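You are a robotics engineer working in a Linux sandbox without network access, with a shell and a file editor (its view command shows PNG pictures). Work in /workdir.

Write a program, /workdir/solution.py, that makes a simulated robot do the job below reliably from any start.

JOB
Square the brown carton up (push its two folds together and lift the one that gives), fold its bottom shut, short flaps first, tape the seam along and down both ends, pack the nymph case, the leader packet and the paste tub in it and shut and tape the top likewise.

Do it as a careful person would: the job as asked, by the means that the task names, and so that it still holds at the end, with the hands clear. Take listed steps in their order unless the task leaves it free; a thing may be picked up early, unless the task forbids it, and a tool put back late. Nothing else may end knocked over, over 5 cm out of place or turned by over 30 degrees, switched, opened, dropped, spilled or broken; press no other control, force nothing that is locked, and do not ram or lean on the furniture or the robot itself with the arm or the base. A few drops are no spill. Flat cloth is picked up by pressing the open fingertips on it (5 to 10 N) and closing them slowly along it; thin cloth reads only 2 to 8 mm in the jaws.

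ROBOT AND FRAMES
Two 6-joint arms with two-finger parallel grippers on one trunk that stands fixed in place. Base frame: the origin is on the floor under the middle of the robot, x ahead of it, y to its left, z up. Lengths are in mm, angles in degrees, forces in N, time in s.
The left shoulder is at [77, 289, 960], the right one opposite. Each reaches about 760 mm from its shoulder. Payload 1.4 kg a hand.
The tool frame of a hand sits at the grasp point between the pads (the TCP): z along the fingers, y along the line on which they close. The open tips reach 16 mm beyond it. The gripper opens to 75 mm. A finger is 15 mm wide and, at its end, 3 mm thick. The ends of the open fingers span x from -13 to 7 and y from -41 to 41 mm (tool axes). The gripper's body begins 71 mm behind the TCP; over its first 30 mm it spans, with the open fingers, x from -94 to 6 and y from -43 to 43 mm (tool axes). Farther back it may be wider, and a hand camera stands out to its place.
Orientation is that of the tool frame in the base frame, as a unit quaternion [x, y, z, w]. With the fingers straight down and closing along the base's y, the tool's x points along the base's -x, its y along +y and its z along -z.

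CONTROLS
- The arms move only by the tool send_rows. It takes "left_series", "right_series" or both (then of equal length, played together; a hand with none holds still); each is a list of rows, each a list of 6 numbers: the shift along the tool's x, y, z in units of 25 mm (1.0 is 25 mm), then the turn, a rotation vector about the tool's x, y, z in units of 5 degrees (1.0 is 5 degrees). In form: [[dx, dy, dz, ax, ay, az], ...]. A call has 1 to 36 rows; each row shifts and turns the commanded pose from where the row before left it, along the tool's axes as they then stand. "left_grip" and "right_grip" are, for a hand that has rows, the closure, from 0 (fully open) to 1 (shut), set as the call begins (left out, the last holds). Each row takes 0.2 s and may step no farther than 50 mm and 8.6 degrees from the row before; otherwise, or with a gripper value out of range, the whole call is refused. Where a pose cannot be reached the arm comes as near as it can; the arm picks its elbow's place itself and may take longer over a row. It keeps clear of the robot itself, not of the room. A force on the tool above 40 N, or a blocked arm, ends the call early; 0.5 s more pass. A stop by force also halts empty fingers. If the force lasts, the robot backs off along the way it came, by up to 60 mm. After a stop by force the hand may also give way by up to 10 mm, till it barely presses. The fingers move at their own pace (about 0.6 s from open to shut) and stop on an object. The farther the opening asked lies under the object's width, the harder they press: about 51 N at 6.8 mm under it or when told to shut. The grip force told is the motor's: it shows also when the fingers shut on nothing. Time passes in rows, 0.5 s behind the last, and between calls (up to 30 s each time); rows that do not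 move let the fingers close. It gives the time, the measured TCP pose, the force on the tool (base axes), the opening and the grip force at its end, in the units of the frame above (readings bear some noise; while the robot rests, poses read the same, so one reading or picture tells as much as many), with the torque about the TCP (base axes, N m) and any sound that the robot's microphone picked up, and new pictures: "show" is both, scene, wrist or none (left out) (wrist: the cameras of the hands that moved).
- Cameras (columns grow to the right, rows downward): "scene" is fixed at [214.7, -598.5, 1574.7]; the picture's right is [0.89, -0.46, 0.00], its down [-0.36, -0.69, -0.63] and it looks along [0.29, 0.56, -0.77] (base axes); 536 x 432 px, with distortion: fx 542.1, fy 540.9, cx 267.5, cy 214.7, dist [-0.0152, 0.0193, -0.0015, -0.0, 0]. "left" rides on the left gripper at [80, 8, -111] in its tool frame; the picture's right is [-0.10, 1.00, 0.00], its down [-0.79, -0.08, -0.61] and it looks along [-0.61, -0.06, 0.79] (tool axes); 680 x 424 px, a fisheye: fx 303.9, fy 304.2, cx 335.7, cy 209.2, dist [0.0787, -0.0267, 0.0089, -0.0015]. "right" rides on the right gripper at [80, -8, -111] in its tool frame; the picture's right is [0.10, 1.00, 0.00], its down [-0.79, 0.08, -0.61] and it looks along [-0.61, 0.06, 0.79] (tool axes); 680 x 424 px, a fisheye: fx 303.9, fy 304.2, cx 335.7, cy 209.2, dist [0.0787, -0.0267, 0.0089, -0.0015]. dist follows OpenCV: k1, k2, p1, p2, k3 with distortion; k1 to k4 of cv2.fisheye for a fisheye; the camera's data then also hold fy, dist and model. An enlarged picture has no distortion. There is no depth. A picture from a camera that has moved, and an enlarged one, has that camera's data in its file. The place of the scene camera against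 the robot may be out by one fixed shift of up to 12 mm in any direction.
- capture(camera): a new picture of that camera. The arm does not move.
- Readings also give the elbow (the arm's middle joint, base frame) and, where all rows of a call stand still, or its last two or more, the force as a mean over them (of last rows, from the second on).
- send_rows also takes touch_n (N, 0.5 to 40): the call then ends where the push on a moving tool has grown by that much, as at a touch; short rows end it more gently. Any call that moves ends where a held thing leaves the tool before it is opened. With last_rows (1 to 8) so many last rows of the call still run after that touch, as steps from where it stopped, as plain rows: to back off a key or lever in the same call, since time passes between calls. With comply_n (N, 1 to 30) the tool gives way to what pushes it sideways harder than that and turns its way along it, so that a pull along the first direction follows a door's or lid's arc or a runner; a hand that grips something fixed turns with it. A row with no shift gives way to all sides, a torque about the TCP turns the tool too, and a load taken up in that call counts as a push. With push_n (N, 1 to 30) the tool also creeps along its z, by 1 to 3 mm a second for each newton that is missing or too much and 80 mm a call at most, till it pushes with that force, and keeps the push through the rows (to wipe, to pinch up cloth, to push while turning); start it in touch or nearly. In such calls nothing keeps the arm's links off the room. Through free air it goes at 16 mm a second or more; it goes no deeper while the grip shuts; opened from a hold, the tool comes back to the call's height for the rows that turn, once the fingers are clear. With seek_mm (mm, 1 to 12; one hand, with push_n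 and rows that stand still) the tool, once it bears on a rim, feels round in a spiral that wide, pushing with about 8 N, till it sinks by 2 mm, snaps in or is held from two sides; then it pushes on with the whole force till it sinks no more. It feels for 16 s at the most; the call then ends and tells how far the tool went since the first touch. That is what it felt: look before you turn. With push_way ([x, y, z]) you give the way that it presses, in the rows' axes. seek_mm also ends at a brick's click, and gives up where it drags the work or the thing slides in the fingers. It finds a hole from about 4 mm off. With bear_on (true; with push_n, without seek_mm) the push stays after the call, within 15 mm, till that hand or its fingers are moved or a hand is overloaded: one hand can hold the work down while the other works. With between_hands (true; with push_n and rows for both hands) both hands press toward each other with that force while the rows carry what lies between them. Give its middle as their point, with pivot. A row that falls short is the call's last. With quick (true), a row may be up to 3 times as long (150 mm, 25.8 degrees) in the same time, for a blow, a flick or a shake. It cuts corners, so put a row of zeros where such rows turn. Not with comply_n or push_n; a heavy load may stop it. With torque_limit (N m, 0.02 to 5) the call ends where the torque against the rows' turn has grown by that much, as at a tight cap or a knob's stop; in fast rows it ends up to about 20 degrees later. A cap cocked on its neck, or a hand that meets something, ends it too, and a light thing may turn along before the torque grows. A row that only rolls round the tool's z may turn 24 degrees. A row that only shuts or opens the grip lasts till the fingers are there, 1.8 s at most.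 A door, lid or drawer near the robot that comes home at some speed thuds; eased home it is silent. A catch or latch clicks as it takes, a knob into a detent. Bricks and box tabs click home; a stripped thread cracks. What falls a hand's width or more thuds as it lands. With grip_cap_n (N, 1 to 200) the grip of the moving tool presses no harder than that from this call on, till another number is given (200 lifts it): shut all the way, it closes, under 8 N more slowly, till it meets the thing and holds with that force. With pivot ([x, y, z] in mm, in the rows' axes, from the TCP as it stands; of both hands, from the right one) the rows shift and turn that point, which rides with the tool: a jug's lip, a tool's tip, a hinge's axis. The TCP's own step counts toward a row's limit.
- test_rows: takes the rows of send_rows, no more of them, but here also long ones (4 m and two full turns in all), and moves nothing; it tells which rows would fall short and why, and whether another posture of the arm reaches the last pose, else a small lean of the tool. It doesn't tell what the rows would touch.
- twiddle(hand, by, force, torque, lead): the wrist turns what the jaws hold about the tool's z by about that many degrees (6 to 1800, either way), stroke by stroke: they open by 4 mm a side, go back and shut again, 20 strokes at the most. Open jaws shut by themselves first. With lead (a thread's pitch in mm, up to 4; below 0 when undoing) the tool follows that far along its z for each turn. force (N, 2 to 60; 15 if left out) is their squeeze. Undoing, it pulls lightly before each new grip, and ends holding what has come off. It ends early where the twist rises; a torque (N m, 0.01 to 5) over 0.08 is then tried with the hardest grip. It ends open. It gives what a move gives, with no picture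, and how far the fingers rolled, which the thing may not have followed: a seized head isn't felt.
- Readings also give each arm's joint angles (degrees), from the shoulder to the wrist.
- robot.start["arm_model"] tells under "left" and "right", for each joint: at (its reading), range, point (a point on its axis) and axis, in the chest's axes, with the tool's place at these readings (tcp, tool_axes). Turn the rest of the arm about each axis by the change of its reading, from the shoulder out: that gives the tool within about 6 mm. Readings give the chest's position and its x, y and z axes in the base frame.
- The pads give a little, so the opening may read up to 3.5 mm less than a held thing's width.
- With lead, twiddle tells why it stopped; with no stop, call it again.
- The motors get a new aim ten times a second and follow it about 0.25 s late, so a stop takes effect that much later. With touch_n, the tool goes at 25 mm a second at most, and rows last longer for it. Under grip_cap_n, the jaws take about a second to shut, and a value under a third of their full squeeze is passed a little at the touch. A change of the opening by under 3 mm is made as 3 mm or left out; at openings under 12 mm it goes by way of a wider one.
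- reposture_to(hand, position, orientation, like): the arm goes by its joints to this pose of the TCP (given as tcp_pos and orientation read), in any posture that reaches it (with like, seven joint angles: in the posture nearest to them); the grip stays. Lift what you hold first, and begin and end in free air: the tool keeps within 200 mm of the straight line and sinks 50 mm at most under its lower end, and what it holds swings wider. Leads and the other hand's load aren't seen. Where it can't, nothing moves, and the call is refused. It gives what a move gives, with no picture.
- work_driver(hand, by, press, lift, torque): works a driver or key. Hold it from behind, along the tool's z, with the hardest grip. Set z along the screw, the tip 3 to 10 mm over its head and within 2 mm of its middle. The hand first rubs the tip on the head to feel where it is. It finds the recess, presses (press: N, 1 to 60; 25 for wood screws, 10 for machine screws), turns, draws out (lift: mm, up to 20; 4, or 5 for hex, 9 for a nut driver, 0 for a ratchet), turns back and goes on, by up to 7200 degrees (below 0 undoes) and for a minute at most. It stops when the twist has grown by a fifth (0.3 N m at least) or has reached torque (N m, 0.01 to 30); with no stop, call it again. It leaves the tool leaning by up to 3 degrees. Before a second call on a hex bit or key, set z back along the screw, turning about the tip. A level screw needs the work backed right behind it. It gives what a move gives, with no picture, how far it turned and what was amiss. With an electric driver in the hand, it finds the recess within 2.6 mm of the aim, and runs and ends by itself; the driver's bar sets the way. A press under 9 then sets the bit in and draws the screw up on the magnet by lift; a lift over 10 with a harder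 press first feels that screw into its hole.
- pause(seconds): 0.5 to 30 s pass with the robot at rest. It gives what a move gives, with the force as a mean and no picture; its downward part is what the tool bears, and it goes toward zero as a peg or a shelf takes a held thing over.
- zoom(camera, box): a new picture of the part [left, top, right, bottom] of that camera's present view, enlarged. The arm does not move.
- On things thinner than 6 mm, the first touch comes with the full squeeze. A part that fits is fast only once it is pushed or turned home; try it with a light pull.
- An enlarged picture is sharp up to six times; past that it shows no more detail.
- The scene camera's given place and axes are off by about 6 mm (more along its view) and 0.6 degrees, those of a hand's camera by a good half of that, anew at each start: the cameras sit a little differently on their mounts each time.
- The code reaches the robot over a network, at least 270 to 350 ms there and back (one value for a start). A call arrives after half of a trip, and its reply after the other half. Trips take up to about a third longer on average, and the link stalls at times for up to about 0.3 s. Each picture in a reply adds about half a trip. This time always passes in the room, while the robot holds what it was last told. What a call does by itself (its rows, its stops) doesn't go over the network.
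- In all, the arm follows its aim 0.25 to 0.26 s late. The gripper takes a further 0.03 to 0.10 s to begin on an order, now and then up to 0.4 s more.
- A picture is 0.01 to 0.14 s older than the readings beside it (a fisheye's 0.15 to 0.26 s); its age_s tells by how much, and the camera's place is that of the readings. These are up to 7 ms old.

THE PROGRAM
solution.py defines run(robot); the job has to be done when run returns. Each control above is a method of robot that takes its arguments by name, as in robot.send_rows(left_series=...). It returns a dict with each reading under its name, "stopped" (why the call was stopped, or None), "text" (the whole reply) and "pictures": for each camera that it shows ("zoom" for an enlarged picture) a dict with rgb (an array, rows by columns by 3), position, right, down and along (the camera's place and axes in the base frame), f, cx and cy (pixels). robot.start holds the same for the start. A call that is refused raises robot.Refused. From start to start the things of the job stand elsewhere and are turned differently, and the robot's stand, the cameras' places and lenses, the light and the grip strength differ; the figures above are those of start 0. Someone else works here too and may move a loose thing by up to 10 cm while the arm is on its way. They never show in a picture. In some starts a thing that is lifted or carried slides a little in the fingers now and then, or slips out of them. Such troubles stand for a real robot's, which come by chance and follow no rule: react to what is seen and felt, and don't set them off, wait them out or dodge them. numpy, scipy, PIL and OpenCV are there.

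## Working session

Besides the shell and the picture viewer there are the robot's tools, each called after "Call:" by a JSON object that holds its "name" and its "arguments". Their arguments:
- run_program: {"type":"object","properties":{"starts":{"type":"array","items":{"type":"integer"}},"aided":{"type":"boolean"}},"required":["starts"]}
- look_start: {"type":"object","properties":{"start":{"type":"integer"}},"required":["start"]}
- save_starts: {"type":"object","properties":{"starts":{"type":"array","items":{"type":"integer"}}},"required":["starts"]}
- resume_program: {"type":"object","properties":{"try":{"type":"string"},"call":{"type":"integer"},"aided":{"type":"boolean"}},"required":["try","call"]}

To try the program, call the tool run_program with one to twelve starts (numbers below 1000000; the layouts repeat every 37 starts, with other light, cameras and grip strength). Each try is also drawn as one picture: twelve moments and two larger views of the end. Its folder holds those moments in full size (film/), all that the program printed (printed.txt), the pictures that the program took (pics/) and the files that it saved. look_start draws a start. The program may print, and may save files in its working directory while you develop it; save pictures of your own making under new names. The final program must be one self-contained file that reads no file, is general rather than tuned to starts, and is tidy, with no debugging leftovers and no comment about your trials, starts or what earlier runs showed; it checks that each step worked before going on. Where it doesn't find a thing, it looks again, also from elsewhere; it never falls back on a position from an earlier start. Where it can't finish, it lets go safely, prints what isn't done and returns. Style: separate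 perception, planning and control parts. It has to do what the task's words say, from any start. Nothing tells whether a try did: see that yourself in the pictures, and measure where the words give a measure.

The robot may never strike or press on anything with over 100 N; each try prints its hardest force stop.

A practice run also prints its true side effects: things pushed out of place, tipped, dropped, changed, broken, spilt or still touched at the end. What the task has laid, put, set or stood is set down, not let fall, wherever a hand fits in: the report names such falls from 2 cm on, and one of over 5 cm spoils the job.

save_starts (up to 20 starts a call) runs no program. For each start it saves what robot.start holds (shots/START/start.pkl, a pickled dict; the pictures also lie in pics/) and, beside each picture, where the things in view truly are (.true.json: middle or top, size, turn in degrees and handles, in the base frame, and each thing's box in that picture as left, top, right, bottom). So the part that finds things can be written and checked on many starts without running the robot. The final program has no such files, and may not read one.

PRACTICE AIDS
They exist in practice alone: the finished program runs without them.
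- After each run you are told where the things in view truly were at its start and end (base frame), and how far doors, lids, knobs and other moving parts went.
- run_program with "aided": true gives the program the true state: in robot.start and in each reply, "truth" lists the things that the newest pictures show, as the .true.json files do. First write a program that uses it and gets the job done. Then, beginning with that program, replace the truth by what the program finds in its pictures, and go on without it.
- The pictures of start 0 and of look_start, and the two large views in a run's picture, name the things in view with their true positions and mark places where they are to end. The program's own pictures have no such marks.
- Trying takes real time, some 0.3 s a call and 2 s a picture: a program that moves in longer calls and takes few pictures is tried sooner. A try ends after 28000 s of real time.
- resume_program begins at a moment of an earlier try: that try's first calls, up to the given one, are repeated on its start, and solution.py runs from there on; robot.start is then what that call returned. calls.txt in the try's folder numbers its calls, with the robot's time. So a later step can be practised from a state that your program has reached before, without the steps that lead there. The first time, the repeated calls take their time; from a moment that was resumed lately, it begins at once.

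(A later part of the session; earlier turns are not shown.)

```bash
cd /workdir; cat dev/job.py
```

```text
# ---------------------------------------------------------------- control: the steps of the job

SHUT = {h: 1.0 for h in HANDS}


def closure(width):
    return float(np.clip(1 - width / 75, 0, 1))


class Bench:
    """Knows where things are and looks again when they are needed."""

    def __init__(self, rig):
        self.rig = rig
        self.ground = self.flat = self.gun = self.carton = self.spot = None
        self.items, self.views = {}, []

    def watch(self, poses):
        with contextlib.suppress(Stuck):
            self.rig.travel(poses, {h: 0.0 for h in poses})
        return [self.rig.view(h) for h in poses]

    def overview(self, stations, hands=HANDS):
        return [view for station in stations for view in self.watch({h: surveying(h, *station) for h in hands})]

    def survey(self):
        views, found = [], dict.fromkeys(LOOKS)
        for stations in OVERVIEWS:
            views += self.overview(stations)
            found = {name: find(views, name, guess) for name, guess in found.items()}
            missing = [name for name, T in found.items() if T is None]
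            if not missing:
                break
        else:
            raise Stuck(f'the {missing[0]} is not to be seen')
        self.ground = Ground(views, found)
        self.flat, self.gun, self.items = found.pop(FLAT), found.pop(GUN), found
        self.spot = work_spot(self.ground.edge, self.ground.back)

    def gun_footprint(self):
        return apply(self.gun, GUN_OUTLINE)[:, :2]

    def see(self, what, finder, target, hands=HANDS):
        """Looks at a place, then from elsewhere, then over the whole table, till the finder gives a result."""
        looks = [(self.watch, poses) for poses in viewpoints(hands, target)]
        for look, *how in looks + [(self.overview, stations, hands) for stations in OVERVIEWS]:
            self.views = look(*how)
            found = finder(self.views)
            if found is not None:
                return found
        raise Stuck(f'the {what} is not to be seen')

    def see_lying(self, name, guess, hands):
        return self.see(name, lambda views: find(views, name, guess), apply(guess, MIDDLE[name]), hands)

    def see_flat(self):
        self.flat = self.see_lying(FLAT, self.flat, HANDS)
        return self.flat

    def see_gun(self):
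        self.gun = self.see_lying(GUN, self.gun, ('left',))
        return self.gun

    def see_item(self, name):
        self.items[name] = self.see_lying(name, self.items[name], ('right',))
        return self.items[name]

    def see_squared(self):
        """Tells whether the flat carton has become a tube."""
        tube = Carton(lying_tube(self.flat))
        found = self.see('carton', lambda views: fit_carton(views, tube) or find(views, FLAT, self.flat), pos(tube.pose) + 30 * Z)
        if isinstance(found, Carton):
            self.flat, self.carton = None, found
        return self.flat is None

    def see_carton(self, *others, **changes):
        """Finds the carton as it should be after these changes, or else in one of the other states."""
        guesses = self.carton._replace(**changes), *others

        def finder(views):
            return next(filter(None, (fit_carton(views, guess) for guess in guesses)), None)

        self.carton = self.see('carton', finder, pos(guesses[0].pose) + 30 * Z)
        return self.carton

    def see_tape(self):
        """The share of the near end, the seam and the far end that shows tape, once the carton has been seen."""
        C = self.carton.pose
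        behind = watching('left', apply(C, (HALF_LONG, 0, 20)), heading(C[:3, 0]) - 125, 55, 260)
        return tape_seen(self.views + self.watch({'left': behind}), self.carton)

    def room(self, points, beside=()):
        """How far these points lie from the table's edge and from all that stands on it but the things named."""
        others = [footprint(A, SIZE[n]) for n, A in self.items.items() if n not in beside]
        if self.flat is not None and 'carton' not in beside:
            others.append(footprint(self.flat, FLAT_SIZE))
        if self.carton is not None:
            others.append(footprint(self.carton.pose, (220, 160)))
        return min([self.ground.room(points)] + [distance(points, other) for other in others])


class Items:
    """Handles the three items with the right hand."""

    def __init__(self, rig, bench):
        self.rig, self.bench = rig, bench
        self.held = None

    def outline(self, name):
        return footprint(self.bench.items[name], SIZE[name])

    def way_in(self, name, beside):
        """The way for dragging an item, which keeps off the mat's edge if it can."""
        def room(points):
            return min(self.bench.room(points, beside), 8 if self.bench.ground.on_mat(points) else 99)

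        return drag_way(name, self.bench.items[name], room)

    def drag_nearer(self, name):
        """Draws an item that is too far to grasp toward the arm, with the fingertips on its top."""
        rig, A = self.rig, self.bench.items[name]
        v = self.way_in(name, [name])
        v /= math.ceil(np.linalg.norm(v) / 150)
        log('drag', name, I(pos(A)), I(v), round(self.bench.room(self.outline(name) + v[:2], [name])))  #DEV
        rig.travel({'right': drag_pose(name, A, v, 60)}, {'right': 1})
        rig.settle({'right': drag_pose(name, A, v, 15)}, tries=1)
        rig.drag({'right': [drag_pose(name, shifted(A, t * v), v) for t in np.linspace(0, 1, 5)]})
        self.bench.items[name] = shifted(A, v)

    def pick(self, name, offset=0.0):
        """Takes an item; returns the hand's pose in the item's frame."""
        rig, bench, width = self.rig, self.bench, SIZE[name][1]
        A = bench.see_item(name)
        for _ in range(8):
            G = item_grasp(name, A, offset)
            if G is None:
                self.drag_nearer(name)
                A = bench.see_item(name)
                continue
            rig.travel({'right': up(G, 60)}, {'right': 0})
            rig.settle({'right': up(G, 45)}, tries=1)
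            seen = find([rig.view('right')], name, A)
            if seen is None:
                rig.lift('right', 80)
                A = bench.see_item(name)
                continue
            moved, A = gap(A, seen), seen
            bench.items[name] = A
            if moved[0] > 20 or moved[1] > 15 or item_grasp(name, A, offset) is None:
                continue
            G = A @ min(item_grasps(name, offset), key=lambda T: gap(A @ T, G)[1])
            rig.settle({'right': up(G, 22)}, tries=1)
            if not rig.go('right', G, step=10) and abs(rig.grip('right', 1, 25) - width) < 6:
                rig.go('right', up(G, 45), step=15)
                if self.holding(name):
                    self.held = name, A, inv(A) @ G
                    return inv(A) @ G
            rig.grip('right', 0)
            rig.lift('right', 70)
            A = bench.see_item(name)
        raise Stuck(f'the {name} could not be picked up')

    def holding(self, name):
        return abs(self.rig.width('right') - SIZE[name][1]) < 6

    def carry(self, name, *stations):
        """Carries the held item through these poses; tells whether it is still held."""
        for T in stations:
            self.rig.go('right', *by_joints('right', self.rig.aim('right'), T), step=25)
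            if not self.holding(name):
                self.bench.items[name][:2, 3] = tip_of(self.rig.pose('right'))[:2]
                self.held = None
                self.rig.lift('right', 40)
                return False
        return True

    def place_for(self, name, zone, grasp):
        """A place outside the zone for an item, and the room round it."""
        def room(points):
            return min(self.bench.room(points, [name]), distance(points, zone))

        return free_place(name, self.bench.items[name], grasp, room)

    def set_down(self, name, B, grasp):
        rig = self.rig
        if self.carry(name, up(B @ grasp, 45)):
            rig.settle({'right': up(B @ grasp, 15)}, tries=1)
            rig.go('right', up(B @ grasp, -3), step=8)
            self.bench.items[name], self.held = B, None
            rig.grip('right', 0)
            rig.go('right', up(B @ grasp, 45))
            rig.lift('right', 35)

    def put_down(self):
        if self.held:
            self.set_down(*self.held)

    def set_aside(self, name, zone):
        grasp = self.pick(name)
        B, _ = self.place_for(name, zone, grasp)
        log('aside', name, show(self.bench.items[name]), show(B), round(_))  #DEV
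        self.set_down(name, B, grasp)

    def clear(self, zone):
        """Brings all items within reach, but away from where the carton will be handled."""
        bench, items, moved = self.bench, self.bench.items, set()
        for _ in range(22):
            names = sorted(items, key=lambda n: np.linalg.norm(pos(items[n]) - shoulder('right')))
            grasps = {n: item_grasp(n, items[n], STOWAGE[n][0]) for n in names}
            near, far = [n for n in names if grasps[n] is not None], [n for n in names if grasps[n] is None]
            needed = [zone]
            for k, n in enumerate(far):
                v = self.way_in(n, near + far[:k + 1])
                needed += [self.outline(n) + t * v[:2] for t in np.linspace(0, 1, 6)]
            needed = np.vstack(needed)
            blocking = [n for n in near if distance(self.outline(n), needed) < 12]
            if blocking:
                name = blocking[0]
                if self.place_for(name, needed, inv(items[name]) @ grasps[name])[1] < 18:
                    name = next((n for n in near if n != name and n not in moved), name)
                self.set_aside(name, needed)
                moved.add(name)
            elif far:
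                name = far[0]
                bench.see_item(name)
                self.drag_nearer(name)
            else:
                return
            bench.see_item(name)
        raise Stuck('the items could not be brought within reach and out of the way')

    def lower(self, name, depth):
        """Lowers the held item into the carton, where it should rest with the fingertips at this depth."""
        rig, bench = self.rig, self.bench
        rig.settle({'right': stowing_pose(name, bench.carton.pose, 150)}, tries=1, step=15)
        bench.carton = follow_carton(rig.view('right'), bench.carton)[0] or bench.carton
        C = bench.carton.pose
        if rig.go('right', *[stowing_pose(name, C, z) for z in (150, 110, 66)], step=15, touch_n=14):
            return False
        rig.settle({'right': stowing_pose(name, C, 66)})
        if not rig.go('right', *[stowing_pose(name, C, z) for z in (30, depth + 10)], step=10, touch_n=14):
            rig.touch('right', -16 * Z, 5)
        return rig.tip('right', C)[2] < depth + 30

    def stow(self, name):
        """Lays an item on the carton's middle strip, which the short flaps leave free."""
        rig, bench = self.rig, self.bench
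        offset, _, _, foot = STOWAGE[name]
        for _ in range(3):
            C = bench.carton.pose
            rig.travel({'left': parked('left')})
            grasp = self.pick(name, offset)
            over = stowing_pose(name, C, 150)
            beside = [reachable('right', tip_at(vec(C[0, 3] + 5, C[1, 3] - 195, z), rig.aim('right')[:3, :3]))
                      for z in (TABLE + 75, tip_of(over)[2])]
            if not self.carry(name, *beside, over):
                continue
            if not any(self.lower(name, foot + SIZE[name][2] - GRIP_DEPTH) for _ in range(3)):
                self.carry(name, over, *beside[::-1])
                self.set_down(name, bench.items[name], grasp)
                bench.see_carton()
                continue
            C = bench.carton.pose
            log('stowed', name, I(rig.tip('right', C)))  #DEV
            rig.grip('right', closure(SIZE[name][1] + 10))
            self.held = None
            rig.go('right', *[stowing_pose(name, C, z) for z in (30, 100, 150)], step=20)
            _v = rig.view('right'); dump('call', 'inside', [_v.id], (name, tuple(bench.carton)), None)  #DEV
            del bench.items[name]
            bench.see_carton()
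            return
        raise Stuck(f'the {name} could not be packed')


class Gun:
    """Handles the tape gun with the left hand."""

    def __init__(self, rig, bench):
        self.rig, self.bench = rig, bench
        self.home = self.ready = self.frame = None
        self.in_hand = self.blind = False
        self.free_trim = np.eye(4)
        self.bias, self.slip = np.zeros(4), np.zeros(3)

    def take(self, grasp):
        """Grips the gun where it was last seen; tells whether that worked."""
        rig, bench, U = self.rig, self.bench, self.bench.gun
        rig.travel({'left': up(U @ grasp, 90)}, {'left': 0})
        rig.settle({'left': up(U @ grasp, 60)}, tries=1)
        seen = find([rig.view('left')], GUN, U)
        if seen is not None and gap(seen @ grasp, U @ grasp)[0] < 30:
            bench.gun = U = seen
            rig.settle({'left': up(U @ grasp, 40)}, tries=1)
            self.free_trim = rig.trim['left']
            self.in_hand = not rig.go('left', U @ grasp, step=15) and 17 < rig.grip('left', 1) < 27
        if not self.in_hand:
            rig.grip('left', 0)
            rig.lift('left', 90)
        return self.in_hand

    def check(self, stopped):
        """Raises if the last move was stopped or has lost the gun."""
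        if self.rig.width('left') < 15:
            self.in_hand = False
            self.rig.trim['left'] = self.free_trim
            raise Dropped('the tape gun slipped out of the fingers')
        if stopped:
            raise Stuck('the tape gun was stopped')

    def release(self, U, grasp):
        rig = self.rig
        rig.trim['left'] = self.free_trim
        rig.go('left', up(U @ grasp, -2), step=10)
        rig.grip('left', 0.2)
        self.in_hand, self.bench.gun = False, U
        rig.go('left', up(U @ grasp, 50), reachable('left', up(U @ grasp, 110)))

    def bearing(self, U, grasp):
        return loaded('left', U @ grasp, [(GUN_WEIGHT * Z, apply(U, (-130, 48, 0)))])

    def lay(self, goal):
        """Moves the lying gun to another place on the table."""
        rig, bench = self.rig, self.bench
        for _ in range(8):
            off = gap(bench.see_gun() @ pose(GUN_MIDDLE), goal @ pose(GUN_MIDDLE))
            if off[0] < 22 and off[1] < 10:
                return
            grasp, way = gun_move(bench.ground.back, bench.gun, goal)
            if grasp is None:
                raise Stuck('the tape gun lies out of reach')
            if self.take(grasp):
                way = gun_way(bench.ground.back, bench.gun, up(way[-1], -12))
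                rig.go('left', *[self.bearing(U, grasp) for U in way], step=20, turn=5)
                self.release(up(rig.aim('left') @ inv(grasp), -12) if rig.last['stopped'] else up(way[-1], -12), grasp)
        raise Stuck('the tape gun could not be laid in place')
< truncated lines 336-568 >
...ight', 16, 45)}, step=4, turn=2)
            log('folds', round(held), round(span()))  #DEV
            rig.move({'left': squeeze('left', 4), 'right': wall_pose(F, hinge, 45)}, step=4, turn=2)
            rig.go('right', wall_pose(F, hinge, 54), wall_pose(F, hinge, 62), step=8)
            opened = span() < held - 20
            log('folds', round(held), round(span()))  #DEV
        if opened:
            self.crease_corners(F, hinge)
        elif held > 2 * FOLD - 35:
            rig.follow({h: [squeeze(h, 10, 24), squeeze(h, 3, 3)] for h in HANDS}, step=8, turn=3)
        rig.move({h: up(shifted(rig.aim(h), 22 * SIDE[h] * F[:3, 1]), 12) for h in HANDS}, step=12)
        rig.move({h: reachable(h, fold_pose(h, F, SIDE[h] * (FOLD + 25), 190)) for h in HANDS})
        if opened and F[1, 3] < 50:
            ends = ((hinge[0] - 90, 170), (hinge[0] - 90, 50), (-40 - F[1, 3], 50), (-65 - F[1, 3], 60), (-80 - F[1, 3], 190))
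            rig.go('right', *[fold_pose('right', F, y, z) for y, z in ends], step=15)
        return opened

    def crease_corners(self, F, hinge):
        """Holds the walls well past upright, twice, so that they spring back to square."""
        for _ in range(2):
            self.rig.go('right', *[wall_pose(F, hinge, a) for a in np.linspace(65, 118, 11)])
            self.rig.wait(30)
            snap(self.rig, 'max')  #DEV
            self.rig.go('right', *[fold_pose('right', F, hinge[0] + y, z) for y, z in ((55, 170), (-90, 175), (-90, 120))], step=15)
            snap(self.rig, 'rest')  #DEV

    def square(self):
        for height in (8.0, 6.5, 9.5, 7.5, 5.0, 11.0, 8.5):
            if self.open_folds(self.fetch_flat(), height) and self.bench.see_squared():
                return
        raise Stuck('the carton did not square up')

    def let_go(self):
        """The right hand leaves the long flap that it pinches."""
        rig = self.rig
        rig.grip('right', 0.5)
        rig.go('right', backed(rig.aim('right'), 70), up(backed(rig.aim('right'), 70), 40))

    def raise_tube(self):
        """Stands the tube on its top flaps, turned ahead by as much as the folding turns it back."""
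        rig, bench = self.rig, self.bench
        L, C = bench.carton.pose @ pose((bench.carton.offset(), 0, 0)), shifted(self.place(ON_FLAPS, 12), vec(-8, -20, 0))
        rig.travel({'right': up(L @ FLAP_ENTRY, 55)}, {'right': 0.1})
        rig.settle({'right': up(L @ FLAP_ENTRY, 20)}, tries=1)
        rig.go('right', L @ FLAP_ENTRY, L @ upper_flap_grasp(25), step=12, turn=5)
        rig.grip('right', 1)
        log('pinch', rig.width('right'))  #DEV
        lifted = shifted(L, vec(0, 10, 50))
        path = [blend(lifted, up(C, 25), t) @ upper_flap_grasp(25 - 25 * t) for t in np.linspace(0, 1, 8)]
        states = [bench.carton, Carton(C @ pose((15, 0, 0)), 12.0)]
        if rig.pinching('right'):
            rig.go('right', path[0], step=10)
            rig.go('right', *path, step=20, turn=5)
        if rig.pinching('right'):
            rig.settle({'right': up(C, 18) @ upper_flap_grasp(0)}, tries=1)
            rig.go('right', C @ upper_flap_grasp(0), step=8)
            states.reverse()
        self.let_go()
        bench.carton = states[0]
        bench.see_carton(states[1])

    def stand_up(self):
        for _ in range(4):
            self.raise_tube()
            if self.bench.carton.standing():
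                return
        raise Stuck('the carton could not be stood up')

    def align(self, within=(13, 3.5)):
        """Slides the carton back to the work spot between both hands, if it has wandered off."""
        rig, bench = self.rig, self.bench

        def clamp(C, *how):
            return {h: sliding_pose(h, C, *how) for h in HANDS}

        for _ in range(3):
            C = bench.carton.pose
            goal = self.place(C[2, 3])
            if gap(C, goal)[0] < within[0] and gap(C, goal)[1] < within[1]:
                return
            rig.travel(clamp(C, 0, 45, 110), SHUT)
            rig.settle(clamp(C, 0, 18), tries=1, step=20)
            rig.move(clamp(C), step=6)
            rig.follow({h: [clamp(blend(C, goal, t), 8)[h] for t in np.linspace(0, 1, 4)] for h in HANDS}, step=8, turn=3)
            left, right = (rig.tip(h, goal) for h in HANDS)
            missed = placed((left[0] + right[0]) / 2 + 15, (left[1] + right[1]) / 2, 0, heading(left - right) - 90)
            rig.move(clamp(goal @ inv(missed), 8), step=6, turn=3)
            rig.follow({h: [clamp(goal, 0, 22)[h], clamp(goal, 0, 50, 120)[h]] for h in HANDS}, step=15)
            bench.see_carton(pose=goal)

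    def splay(self):
        """Bends the long flaps outward, so that the short ones pass between them."""
        rig, C = self.rig, self.bench.carton.pose

        def tips(y, z):
            return {h: splay_pose(h, C, y, z) for h in HANDS}

        rig.travel(tips(52, 150), SHUT)
        rig.settle(tips(52, 135), tries=1)
        for y, z, step in ((52, 96, 12), (84, 96, 6), (58, 100, 10), (58, 160, 30)):
            rig.move(tips(y, z), step=step)
        self.bench.see_carton()

    def start_shorts(self):
        """Bends the short flaps in one by one from above, as a squeeze would collapse the loose tube."""
        rig, bench = self.rig, self.bench
        for k, end in enumerate((1, -1)):
            for _ in range(4):
                carton = bench.carton
                first = min(carton.shorts[k], 0)
                if carton.shorts[k] > 22:
                    break
                rig.travel({'left': starting_pose(carton, end, first, lift=45, inward=-12), 'right': parked('right')}, SHUT)
                rig.settle({'left': starting_pose(carton, end, first, lift=22, inward=-12)}, tries=1)
                presses = zip((first + 5, 12, 20, 30, 45, 60, 72), (3, 5, 6, 6, 6, 6, 6))
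                if not rig.go('left', *[starting_pose(carton, end, a, f, inward=5) for a, f in presses], step=4):
                    rig.wait(5)
                    rig.go('left', *[starting_pose(carton, end, a) for a in (60, 45, 30)], step=15)
                rig.go('left', starting_pose(carton, end, 25, lift=50), step=15)
                squared = carton.pose @ pose(R=rot(Z, -0.6 * carton.shear))
                bench.see_carton(pose=squared, shear=2.0, shorts=tuple(np.where(np.arange(2) == k, 38, carton.shorts)))
            else:
                raise Stuck('a short flap does not bend in')

    def fold_shorts(self):
        """Folds both short flaps far past level, so that they spring back no farther than level."""
        rig, bench = self.rig, self.bench
        for _ in range(5):
            if min(bench.carton.shorts) > 85:
                return
            self.align((28, 10))
            C, now = bench.carton.pose, dict(zip(HANDS, bench.carton.shorts))
            rig.travel({h: short_pose(h, C, min(now[h], 60) - 22, lift=62) for h in HANDS}, SHUT)
            rig.settle({h: short_pose(h, C, now[h] - 22) for h in HANDS}, tries=1, step=15)
            angles = [*np.arange(min(now.values()) + 5, 141, 15), 150, 160]
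            folds = {h: [short_pose(h, C, max(a, now[h]), np.interp(a, (0, 22, 75, 85, 140, 160), (0, 5.5, 5.5, 4, 4, 6))) for a in angles] for h in HANDS}
            if not rig.follow(folds, step=5):
                rig.wait(20)
                rig.follow({h: [short_pose(h, C, a) for a in (130, 105, 80, 55)] for h in HANDS}, step=15)
            rig.move({h: short_pose(h, C, 55, lift=70) for h in HANDS}, step=20)
            if min(bench.see_carton(shorts=(98.0, 98.0)).shorts) < 40:
                self.splay()
        raise Stuck('the short flaps do not stay down')

    def fold_long(self, side, now):
        """Creases a long flap from above; the left hand keeps the carton from sliding away from the first."""
        rig, C = self.rig, self.bench.carton.pose
        backed_up, now = side < 0 and now < 15, min(now, 0)
        over = long_pose(C, side, now, lift=60 if side > 0 else 35, inward=-12)
        beside = sliding_pose('left', C, 0, 18)
        aside = [reachable('left', shifted(beside, v)) for v in (vec(15, 80, 25), vec(30, 170, 130))]
        rig.travel({'left': aside[1] if backed_up else parked('left'), 'right': over}, SHUT)
        if backed_up:
            rig.go('left', aside[0])
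            rig.settle({'left': beside}, tries=1, step=20)
            rig.go('left', sliding_pose('left', C, 0, 1), step=8)
        rig.settle({'right': long_pose(C, side, now, lift=22, inward=-12)}, tries=1)
        start = ((now + 2, 2), (now / 2 + 5, 4), (12, 6), (20, 8), (30, 8))
        rest = ((45, 8), (60, 8), (75, 8), (90, 8)) if side < 0 else ((45, 8), (60, 11), (72, 12), (82, 12))
        for presses in (start, rest):
            if rig.go('right', *[long_pose(C, side, a, f, inward=5 * (0 < a < (99 if side < 0 else 40))) for a, f in presses], step=8):
                break
            if backed_up and presses is start:
                rig.go('left', beside, *aside)
        rig.wait(5)
        rig.go('right', reachable('right', long_pose(C, side, 90, lift=85)), step=15)

    def fold_longs(self):
        bench = self.bench
        for _ in range(5):
            left, right = bench.carton.longs
            if min(left, right) >= 38:
                return
            self.align((28, 10))
            self.fold_long(*((-1, right) if right < 38 else (1, left)))
            bench.see_carton(longs=(left if right < 38 else 50.0, 50.0))
        raise Stuck('the long flaps do not fold in')

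    def hold_longs(self):
        """Holds both long flaps down with the right hand; tells whether they are level."""
        rig, bench, C = self.rig, self.bench, self.bench.carton.pose
        aside = watching('left', pos(C) + 50 * Z, -62, 55, 450)
        rig.travel({'left': aside, 'right': hold_pose(C, 130, 38)}, {'right': 1})
        rig.settle({'right': hold_pose(C, 110, 38)}, tries=1)
        rig.go('right', *[hold_pose(C, *p) for p in ((80, 35, 8), (65, 28, 12), (55, 18, 14), (49, 18, 14))], step=8)
        held = fit_carton([rig.view(h) for h in HANDS], bench.carton._replace(longs=(90.0, 90.0)))
        bench.carton = held or bench.carton
        return held is not None and held.shut()

    def tape_seam(self):
        """One go at taping; tells which of the strip's three parts were laid."""
        rig, gun = self.rig, self.gun
        laid = np.zeros(3, bool)
        gun.lay_ready()
        try:
            if self.hold_longs() and gun.take(TAPING_GRASP):
                laid = gun.tape()
                gun.put_down()
        except Dropped:
            rig.lift('left', 40)
        except Stuck:
            gun.retreat()
            gun.put_down()
        if rig.tip('right', self.bench.carton.pose)[2] < 100:
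            rig.lift('right', 110, step=20)
        return laid

    def close_end(self):
        self.fold_shorts()
        heard = np.zeros(3, bool)
        for _ in range(4):
            self.fold_longs()
            self.align()
            heard |= self.tape_seam()
            if self.bench.see_carton(longs=(90.0, 90.0) if heard.any() else (55.0, 55.0)).shut():
                seen = self.bench.see_tape()
                if np.where(np.isnan(seen), heard, seen > np.where(heard, 0.4, 0.75)).all():
                    return
        raise Stuck('the tape does not hold the seam')

    def close_bottom(self):
        self.start_shorts()
        self.close_end()

    def tip_over(self):
        """Tips the carton onto its far end with both hands."""
        rig, bench = self.rig, self.bench
        self.align((28, 10))
        C, (x, y, _) = bench.carton.pose, bench.spot
        end = placed(min(max(x - 25, 385), bench.ground.back - 181), y, TABLE, 5)

        def clamp(angle, force=0.0, clear=0.0, lift=0.0):
            return {h: up(clamp_pose(h, C, end, angle, force, clear), lift) for h in HANDS}

        rig.travel(clamp(0, 0, 18, 50), SHUT)
        rig.settle(clamp(0, 0, 18), tries=1, step=15)
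        rig.move(clamp(0), step=5)
        angles = (0, 5, 10, 15, 22, 30, 38, 45, 52, 60, 66, 72, 78, 84, 90)
        rig.follow({h: [clamp(a, 12)[h] for a in angles] for h in HANDS}, step=8, turn=4)
        rig.move(clamp(90, 0, 18), step=6)
        rig.move({h: reachable(h, T) for h, T in clamp(90, 0, 40, 60).items()})
        lying = end @ pose((LONG_HINGE + FLAP, 0, 103.5), rot(Y, -90))
        bench.see_carton(bench.carton, **Carton(lying, legs=90.0)._asdict())

    def set_upright(self):
        """Stands the carton from its end onto its bottom, with the left hand on a flap."""
        rig, bench = self.rig, self.bench
        N, C = swung(bench.carton.pose, -22), self.place(ON_BOTTOM)
        grasp = side_flap_grasp(N, C)
        rig.travel({'left': up(N @ backed(grasp, 48), 120), 'right': parked('right')}, {'left': 0.1})
        rig.settle({'left': N @ backed(grasp, 48)}, tries=1)
        rig.settle({'left': N @ grasp}, tries=1, step=12)
        rig.grip('left', 1)
        log('pinch', rig.width('left'))  #DEV
        states = [bench.carton, bench.carton._replace(pose=C)]
        if rig.pinching('left'):
            rig.go('left', *[righting(N, C, t) @ grasp for t in np.linspace(0, 1, 9)], step=15, turn=5)
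        if rig.pinching('left'):
            rig.settle({'left': righting(N, C, 1) @ grasp}, tries=1)
            rig.go('left', C @ grasp, step=6)
            states.reverse()
        rig.grip('left', 0.5)
        rig.go('left', backed(rig.aim('left'), 45))
        bench.carton = states[0]
        bench.see_carton(states[1])

    def turn_over(self):
        for _ in range(7):
            if not self.bench.carton.legs:
                self.tip_over()
            elif not self.bench.carton.standing():
                self.set_upright()
            else:
                return
        raise Stuck('the carton could not be turned over')

    def pack(self):
        self.splay()
        for name in (CASE, PACKET, TUB):
            self.items.stow(name)
        self.align()

    def withdraw(self):
        """Sets down what is held, lets go and parks both hands."""
        rig = self.rig
        for hand, put_down in (('right', self.items.put_down), ('left', self.gun.put_down)):
            with contextlib.suppress(Stuck):
                put_down()
            rig.grip(hand, 0.1)
            rig.lift(hand, np.clip(TABLE + 260 - rig.aim(hand)[2, 3], 0, 150))
            with contextlib.suppress(Stuck):
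                rig.travel({hand: parked(hand)})

    def steps(self):
        return [('make room for the carton', self.make_room),
                ('square the carton up', self.square),
                ('stand it bottom up', self.stand_up),
                ('lay the tape gun ready', self.gun.lay_ready),
                ('shut and tape the bottom', self.close_bottom),
                ('turn the carton over', self.turn_over),
                ('pack the items', self.pack),
                ('shut and tape the top', self.close_end),
                ('put the tape gun back', lambda: self.gun.lay(self.gun.home))]
```

```bash
cd /workdir; sed -n 334,570p dev/job.py
```

```text
                self.release(up(rig.aim('left') @ inv(grasp), -12) if rig.last['stopped'] else up(way[-1], -12), grasp)
        raise Stuck('the tape gun could not be laid in place')

    def lay_ready(self):
        if self.home is None:
            self.home = self.bench.see_gun()
            self.ready = gun_ready(self.bench.ground.edge, self.bench.ground.back, self.home)
        self.lay(self.ready)

    def carry(self, *stations):
        for T in stations:
            self.check(self.rig.go('left', *by_joints('left', self.rig.aim('left'), T), step=20, turn=6))

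    def roller(self, C):
        """Where the readings put the roller on the carton, and the gun's pitch."""
        U = inv(C) @ self.rig.pose('left') @ inv(TAPING_GRASP)
        return np.r_[pos(U), heading((-U[0, 0], -U[2, 0]))]

    def to(self, C, x, z, pitch, push=(0, 0), step=8.0, pressed=None, within=None):
        """Moves the roller in the seam's plane; what it misses across the push is made up next time."""
        goal, free = vec(x, 0, z, pitch), vec(pressed != 'wall', 1, pressed != 'top', 1)
        for _ in range(1 if within is None else 5):
            aim = goal + self.bias
            self.check(self.rig.go('left', taping_pose(C, aim[:3], aim[3], push), step=step, turn=4))
            missed = goal - self.roller(C)
            if np.abs((1 - free) * missed).max() > 22:
                raise RanOff('the roller has run off the carton')
            self.bias = np.clip(self.bias + 0.6 * free * missed, -35, 35)
            if pressed == 'top':
                self.bias[2] += np.clip(self.rig.last['left_force'][2] + push[1] + 2, -4, 8)
            if within is None or np.abs(free * missed)[:3].max() < within:
                return
        if np.abs(free * missed)[:3].max() > 2 * within + 3:
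            raise Stuck('the roller is held up')

    def sighted(self, resting=True, in_view=True):
        """The carton's frame, shifted so that the readings give the roller's true place in it."""
        rig, bench = self.rig, self.bench
        carton, fit = follow_carton(rig.view('right'), bench.carton)
        if carton is None and self.blind:
            raise Stuck('the carton has not stayed in place')
        bench.carton, self.blind = carton or bench.carton, carton is None
        C, U = bench.carton.pose, shifted(rig.true_pose('left') @ inv(TAPING_GRASP), self.slip)
        if resting:
            U[2, 3] = C[2, 3] + SHUT_FACE + ROLLER - 1
        seen = find_roller(fit, U, resting) if carton and in_view else None
        spy_roller(rig, C, U, seen)  #DEV
        seen = pos(U) if seen is None else seen
        self.slip += seen - pos(U)
        self.frame = shifted(C, pos(rig.pose('left') @ inv(TAPING_GRASP)) - seen)
        return self.frame

    def tape(self):
        """Lays one strip up the near end, along the seam and down the far end, and cuts it.

        Tells for each of these three parts whether the tape was heard to run off the roll.
        """
        self.bias, self.slip, self.blind = np.zeros(4), vec(0, 0, 3), False
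        heard = self.up_near_end(), self.along_seam(), self.down_far_end()
        log('tape', *heard, sep=' | ')  #DEV
        return np.array(['rip' in sounds for sounds in heard])

    def up_near_end(self):
        rig, C = self.rig, self.bench.carton.pose
        self.carry(self.bearing(up(self.bench.gun, 150), TAPING_GRASP), taping_pose(C, (45, 155, 120), 82))
        self.check(rig.go('left', taping_pose(C, (-95, 105, 115), 88), step=25))
        self.to(C, -85, 100, 84, step=15)
        C = self.sighted(resting=False, in_view=False)
        self.to(C, -80, 80, 82, within=6)
        C = self.sighted(resting=False)
        self.to(C, -130, 76, 80, step=12)
        self.to(C, -130, 40, 80)
        self.to(C, -129, 4, 79, step=12, within=4)
        rig.listen()
        self.to(C, -ON_WALL, 4, 79, (4, 0), 6, 'wall')
        for z in (20, 42):
            self.to(C, -ON_WALL, z, 80, (4, 1.5), 8, 'wall')
        self.to(C, -ON_WALL, 56, 82, (1.5, 0), 8, 'wall')
        self.to(C, -110, ON_TOP + 13, 87, within=6)
        self.to(C, -89, ON_TOP + 11, 92, within=6)
        return rig.listen()

    def along_seam(self):
        C = self.sighted(resting=False)
        for _ in range(3):
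            self.to(C, -89, ON_TOP + 11, 92, within=4)
            lifted = self.bias[2]
            self.to(C, -88, ON_TOP, 92, (0, -8), 8, 'top')
            C = self.sighted()
            if abs(self.roller(C)[1]) < 9:
                break
            self.bias[2] = lifted
        for x in (-84, -56, -28):
            self.to(C if x < -80 else self.sighted(), x, ON_TOP, 92, (2.5, -8), 8, 'top')
        self.leave_seam()
        for x, pitch, *lead in ((-3, 83, 8, 0), (22, 70, 6, 2), (46, 59, 1, 6), (68, 49, -2, 4)):
            C = self.sighted(in_view=x < 0)
            self.slip += C[:3, :3] @ vec(-2, -1.3, 0)
            self.bias[1:3] += lead
            self.to(C, x, ON_TOP, pitch, (2.5, -7), 8, 'top')
        self.steady()
        with contextlib.suppress(RanOff):
            self.to(self.sighted(), 92, ON_TOP, 40, (2.5, -6), 8, 'top')
            self.to(self.sighted(), 100, ON_TOP, 38, (2.5, -6), 8, 'top', within=9)
        self.bias[2] = lifted
        return self.rig.listen()

    def down_far_end(self):
        rig, C = self.rig, self.frame
        self.to(C, ON_WALL + 10, ON_TOP + 4, 38, within=7)
        for _ in range(3):
            self.to(C, ON_WALL + 13, 36, 38, within=6)
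            rig.listen()
            self.to(C, ON_WALL, 36, 38, (-4, 0), 8, 'wall')
            self.to(C, ON_WALL, 20, 38, (-4, -1), 8, 'wall')
            if 'rip' in rig.heard:
                break
            C = self.sighted(resting=False, in_view=False)
        self.to(C, ON_WALL, 6, 38, (-4, -1), 8, 'wall')
        heard = rig.listen()
        for pitch in (45, 55, 63):
            self.to(C, ON_WALL, 6, pitch, (-4, 0), 8, 'wall')
            if rig.heard.endswith('snap'):
                break
        self.to(C, ON_WALL + 22, 12, pitch)
        self.to(C, ON_WALL + 18, 100, 72, step=20)
        rig.lift('right', 90, step=20)
        return heard

    def leave_seam(self):
        """Once the tape holds the flaps, the right hand makes way."""
        C = self.bench.carton.pose
        self.rig.go('right', hold_pose(C, SHUT_FACE + 12, 18), step=12)
        self.rig.go('right', hold_pose(C, SHUT_FACE + 18, -90), step=20)

    def steady(self):
        """The right hand holds the carton beside the seam, against the push on the far end."""
        C = self.bench.carton.pose
        self.rig.go('right', shifted(steady_pose(C, 25), -50 * C[:3, 1]), steady_pose(C, 18), step=20)
        self.rig.go('right', steady_pose(C, 0, 12), step=10)

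    def retreat(self):
        """Takes the right hand and then the roller away from the carton after a stop."""
        rig, C = self.rig, self.bench.carton.pose
        rig.go('right', up(rig.aim('right'), 25), up(shifted(rig.aim('right'), -110 * C[:3, 1]), 40), step=15)
        x, y, z, pitch = self.roller(C)
        if abs(x) < 170 and abs(y) < 90 and z < 110:
            x = np.sign(x) * (ON_WALL + 20) if abs(x) > HALF_LONG else x
            rig.go('left', taping_pose(C, (x, y, z + 12), pitch), taping_pose(C, (x, y, 110), max(pitch, 72)), step=12)
        else:
            rig.lift('left', 30)

    def put_down(self):
        if self.in_hand:
            self.carry(*[self.bearing(up(self.ready, height), TAPING_GRASP) for height in (185, 20)])
            self.release(self.ready, TAPING_GRASP)


class Job:
    def __init__(self, robot):
        self.rig = Rig(robot)
        self.bench = Bench(self.rig)
        self.items = Items(self.rig, self.bench)
        self.gun = Gun(self.rig, self.bench)

    def place(self, z, turned=0.0):
        x, y, yaw = self.bench.spot
        return placed(x, y, z, yaw + turned)

    def flat_place(self):
        y = min(self.bench.gun_footprint()[:, 1].min() - FOLD - 130, 70)
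        return placed(min(np.clip(self.bench.spot[0] + 45, 0, 445), self.bench.ground.back - 135), y, TABLE, 0)

    def make_room(self):
        self.bench.survey()
        F, goal = self.bench.flat, self.flat_place()
        swept = [footprint(blend(F, goal, t), FLAT_SIZE) for t in np.linspace(0.3, 1, 8)]
        fingers = footprint(goal @ pose((0, -FOLD - 25, 0)), (90, 60))
        self.items.clear(np.vstack(swept + [fingers, footprint(self.place(TABLE), (310, 240))]))

    def fetch_flat(self):
        """Slides the flat carton to where both hands reach its folds, with its bottom flaps near."""
        rig, goal = self.rig, self.flat_place()
        for _ in range(9):
            F = self.bench.see_flat()
            turn = -heading(F[:3, 0])
            if gap(F, goal)[0] < 18 and abs(turn) < 6:
                return F
            turn = np.clip(turn, -50, 50)
            end = pose(pos(goal), rot(Z, turn) @ F[:3, :3])
            ahead = np.clip(372 - min(F[0, 3], goal[0, 3]) + 2 * abs(turn), -30, 38)
            at = {h: (F[:3, :3].T @ rot(Z, -turn / 2) @ vec(ahead, 92 * SIDE[h], 0))[:2] for h in HANDS}
            rig.travel({h: up(slide_pose(h, F, at[h]), 70) for h in HANDS}, SHUT)
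            rig.settle({h: up(slide_pose(h, F, at[h]), 18) for h in HANDS}, tries=1)
            path = [short_of(self.bench.ground.back, blend(F, end, t), min(1, 3 * t)) for t in np.linspace(0, 1, 7)]
            rig.drag({h: [slide_pose(h, P, at[h]) for P in path] for h in HANDS}, 2)
            self.bench.flat = path[-1]
        raise Stuck('the flat carton could not be slid into reach')

    def meet_folds(self, F, height):
        """Brings the left fingertips to the foot of their fold and the right ones to the middle of theirs."""
        rig = self.rig

        def beside(clear, z):
            return {h: fold_pose(h, F, SIDE[h] * (FOLD + clear), z[h]) for h in HANDS}

        rig.travel(beside(16, dict(left=90, right=90)), SHUT)
        rig.settle(beside(16, dict(left=18, right=18)), tries=1)
        level = {}
        for h, lift in (('left', 2.0), ('right', height)):
            rig.touch(h, -35 * Z)
            level[h] = min(rig.tip(h, F)[2], 6) + lift
            rig.nudge(h, 14 * Z)
        rig.move(beside(12, {h: level[h] + 2 for h in HANDS}), step=8)
        for inward in (4, 4, 12):
            steps = {h: Z * (level[h] - rig.tip(h, F)[2]) - inward * SIDE[h] * F[:3, 1] for h in HANDS}
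            rig.move({h: shifted(rig.aim(h), steps[h]) for h in HANDS}, step=4)
        return {h: apply(inv(F), tip_of(rig.aim(h)))[1:] + (5 * SIDE[h], 0) for h in HANDS}

    def open_folds(self, F, height):
        """Pushes the two folds together, lifts the right one and leads its wall past upright."""
        rig, tips = self.rig, self.meet_folds(F, height)
        hinge = tips['right'] + (2 * HALF_SHORT, -4)

        def squeeze(hand, force, lift=0.0):
            push = -SIDE[hand] * force * F[:3, 1] - Z * (hand == 'left')
            return pressing(hand, fold_pose(hand, F, *tips[hand] + (0, lift * (hand == 'right'))), push)

        def span():
            return np.linalg.norm(rig.tip('left', F) - rig.tip('right', F))

        rig.follow({h: [squeeze(h, *p) for p in ((5, 0), (12, 0), (18, 5), (20, 24))] for h in HANDS}, step=4, turn=2)
        held, opened = span(), False
        if held > 2 * FOLD - 35:
            rig.move({'left': squeeze('left', 12), 'right': squeeze('right', 16, 45)}, step=4, turn=2)
            log('folds', round(held), round(span()))  #DEV
            rig.move({'left': squeeze('left', 4), 'right': wall_pose(F, hinge, 45)}, step=4, turn=2)
```

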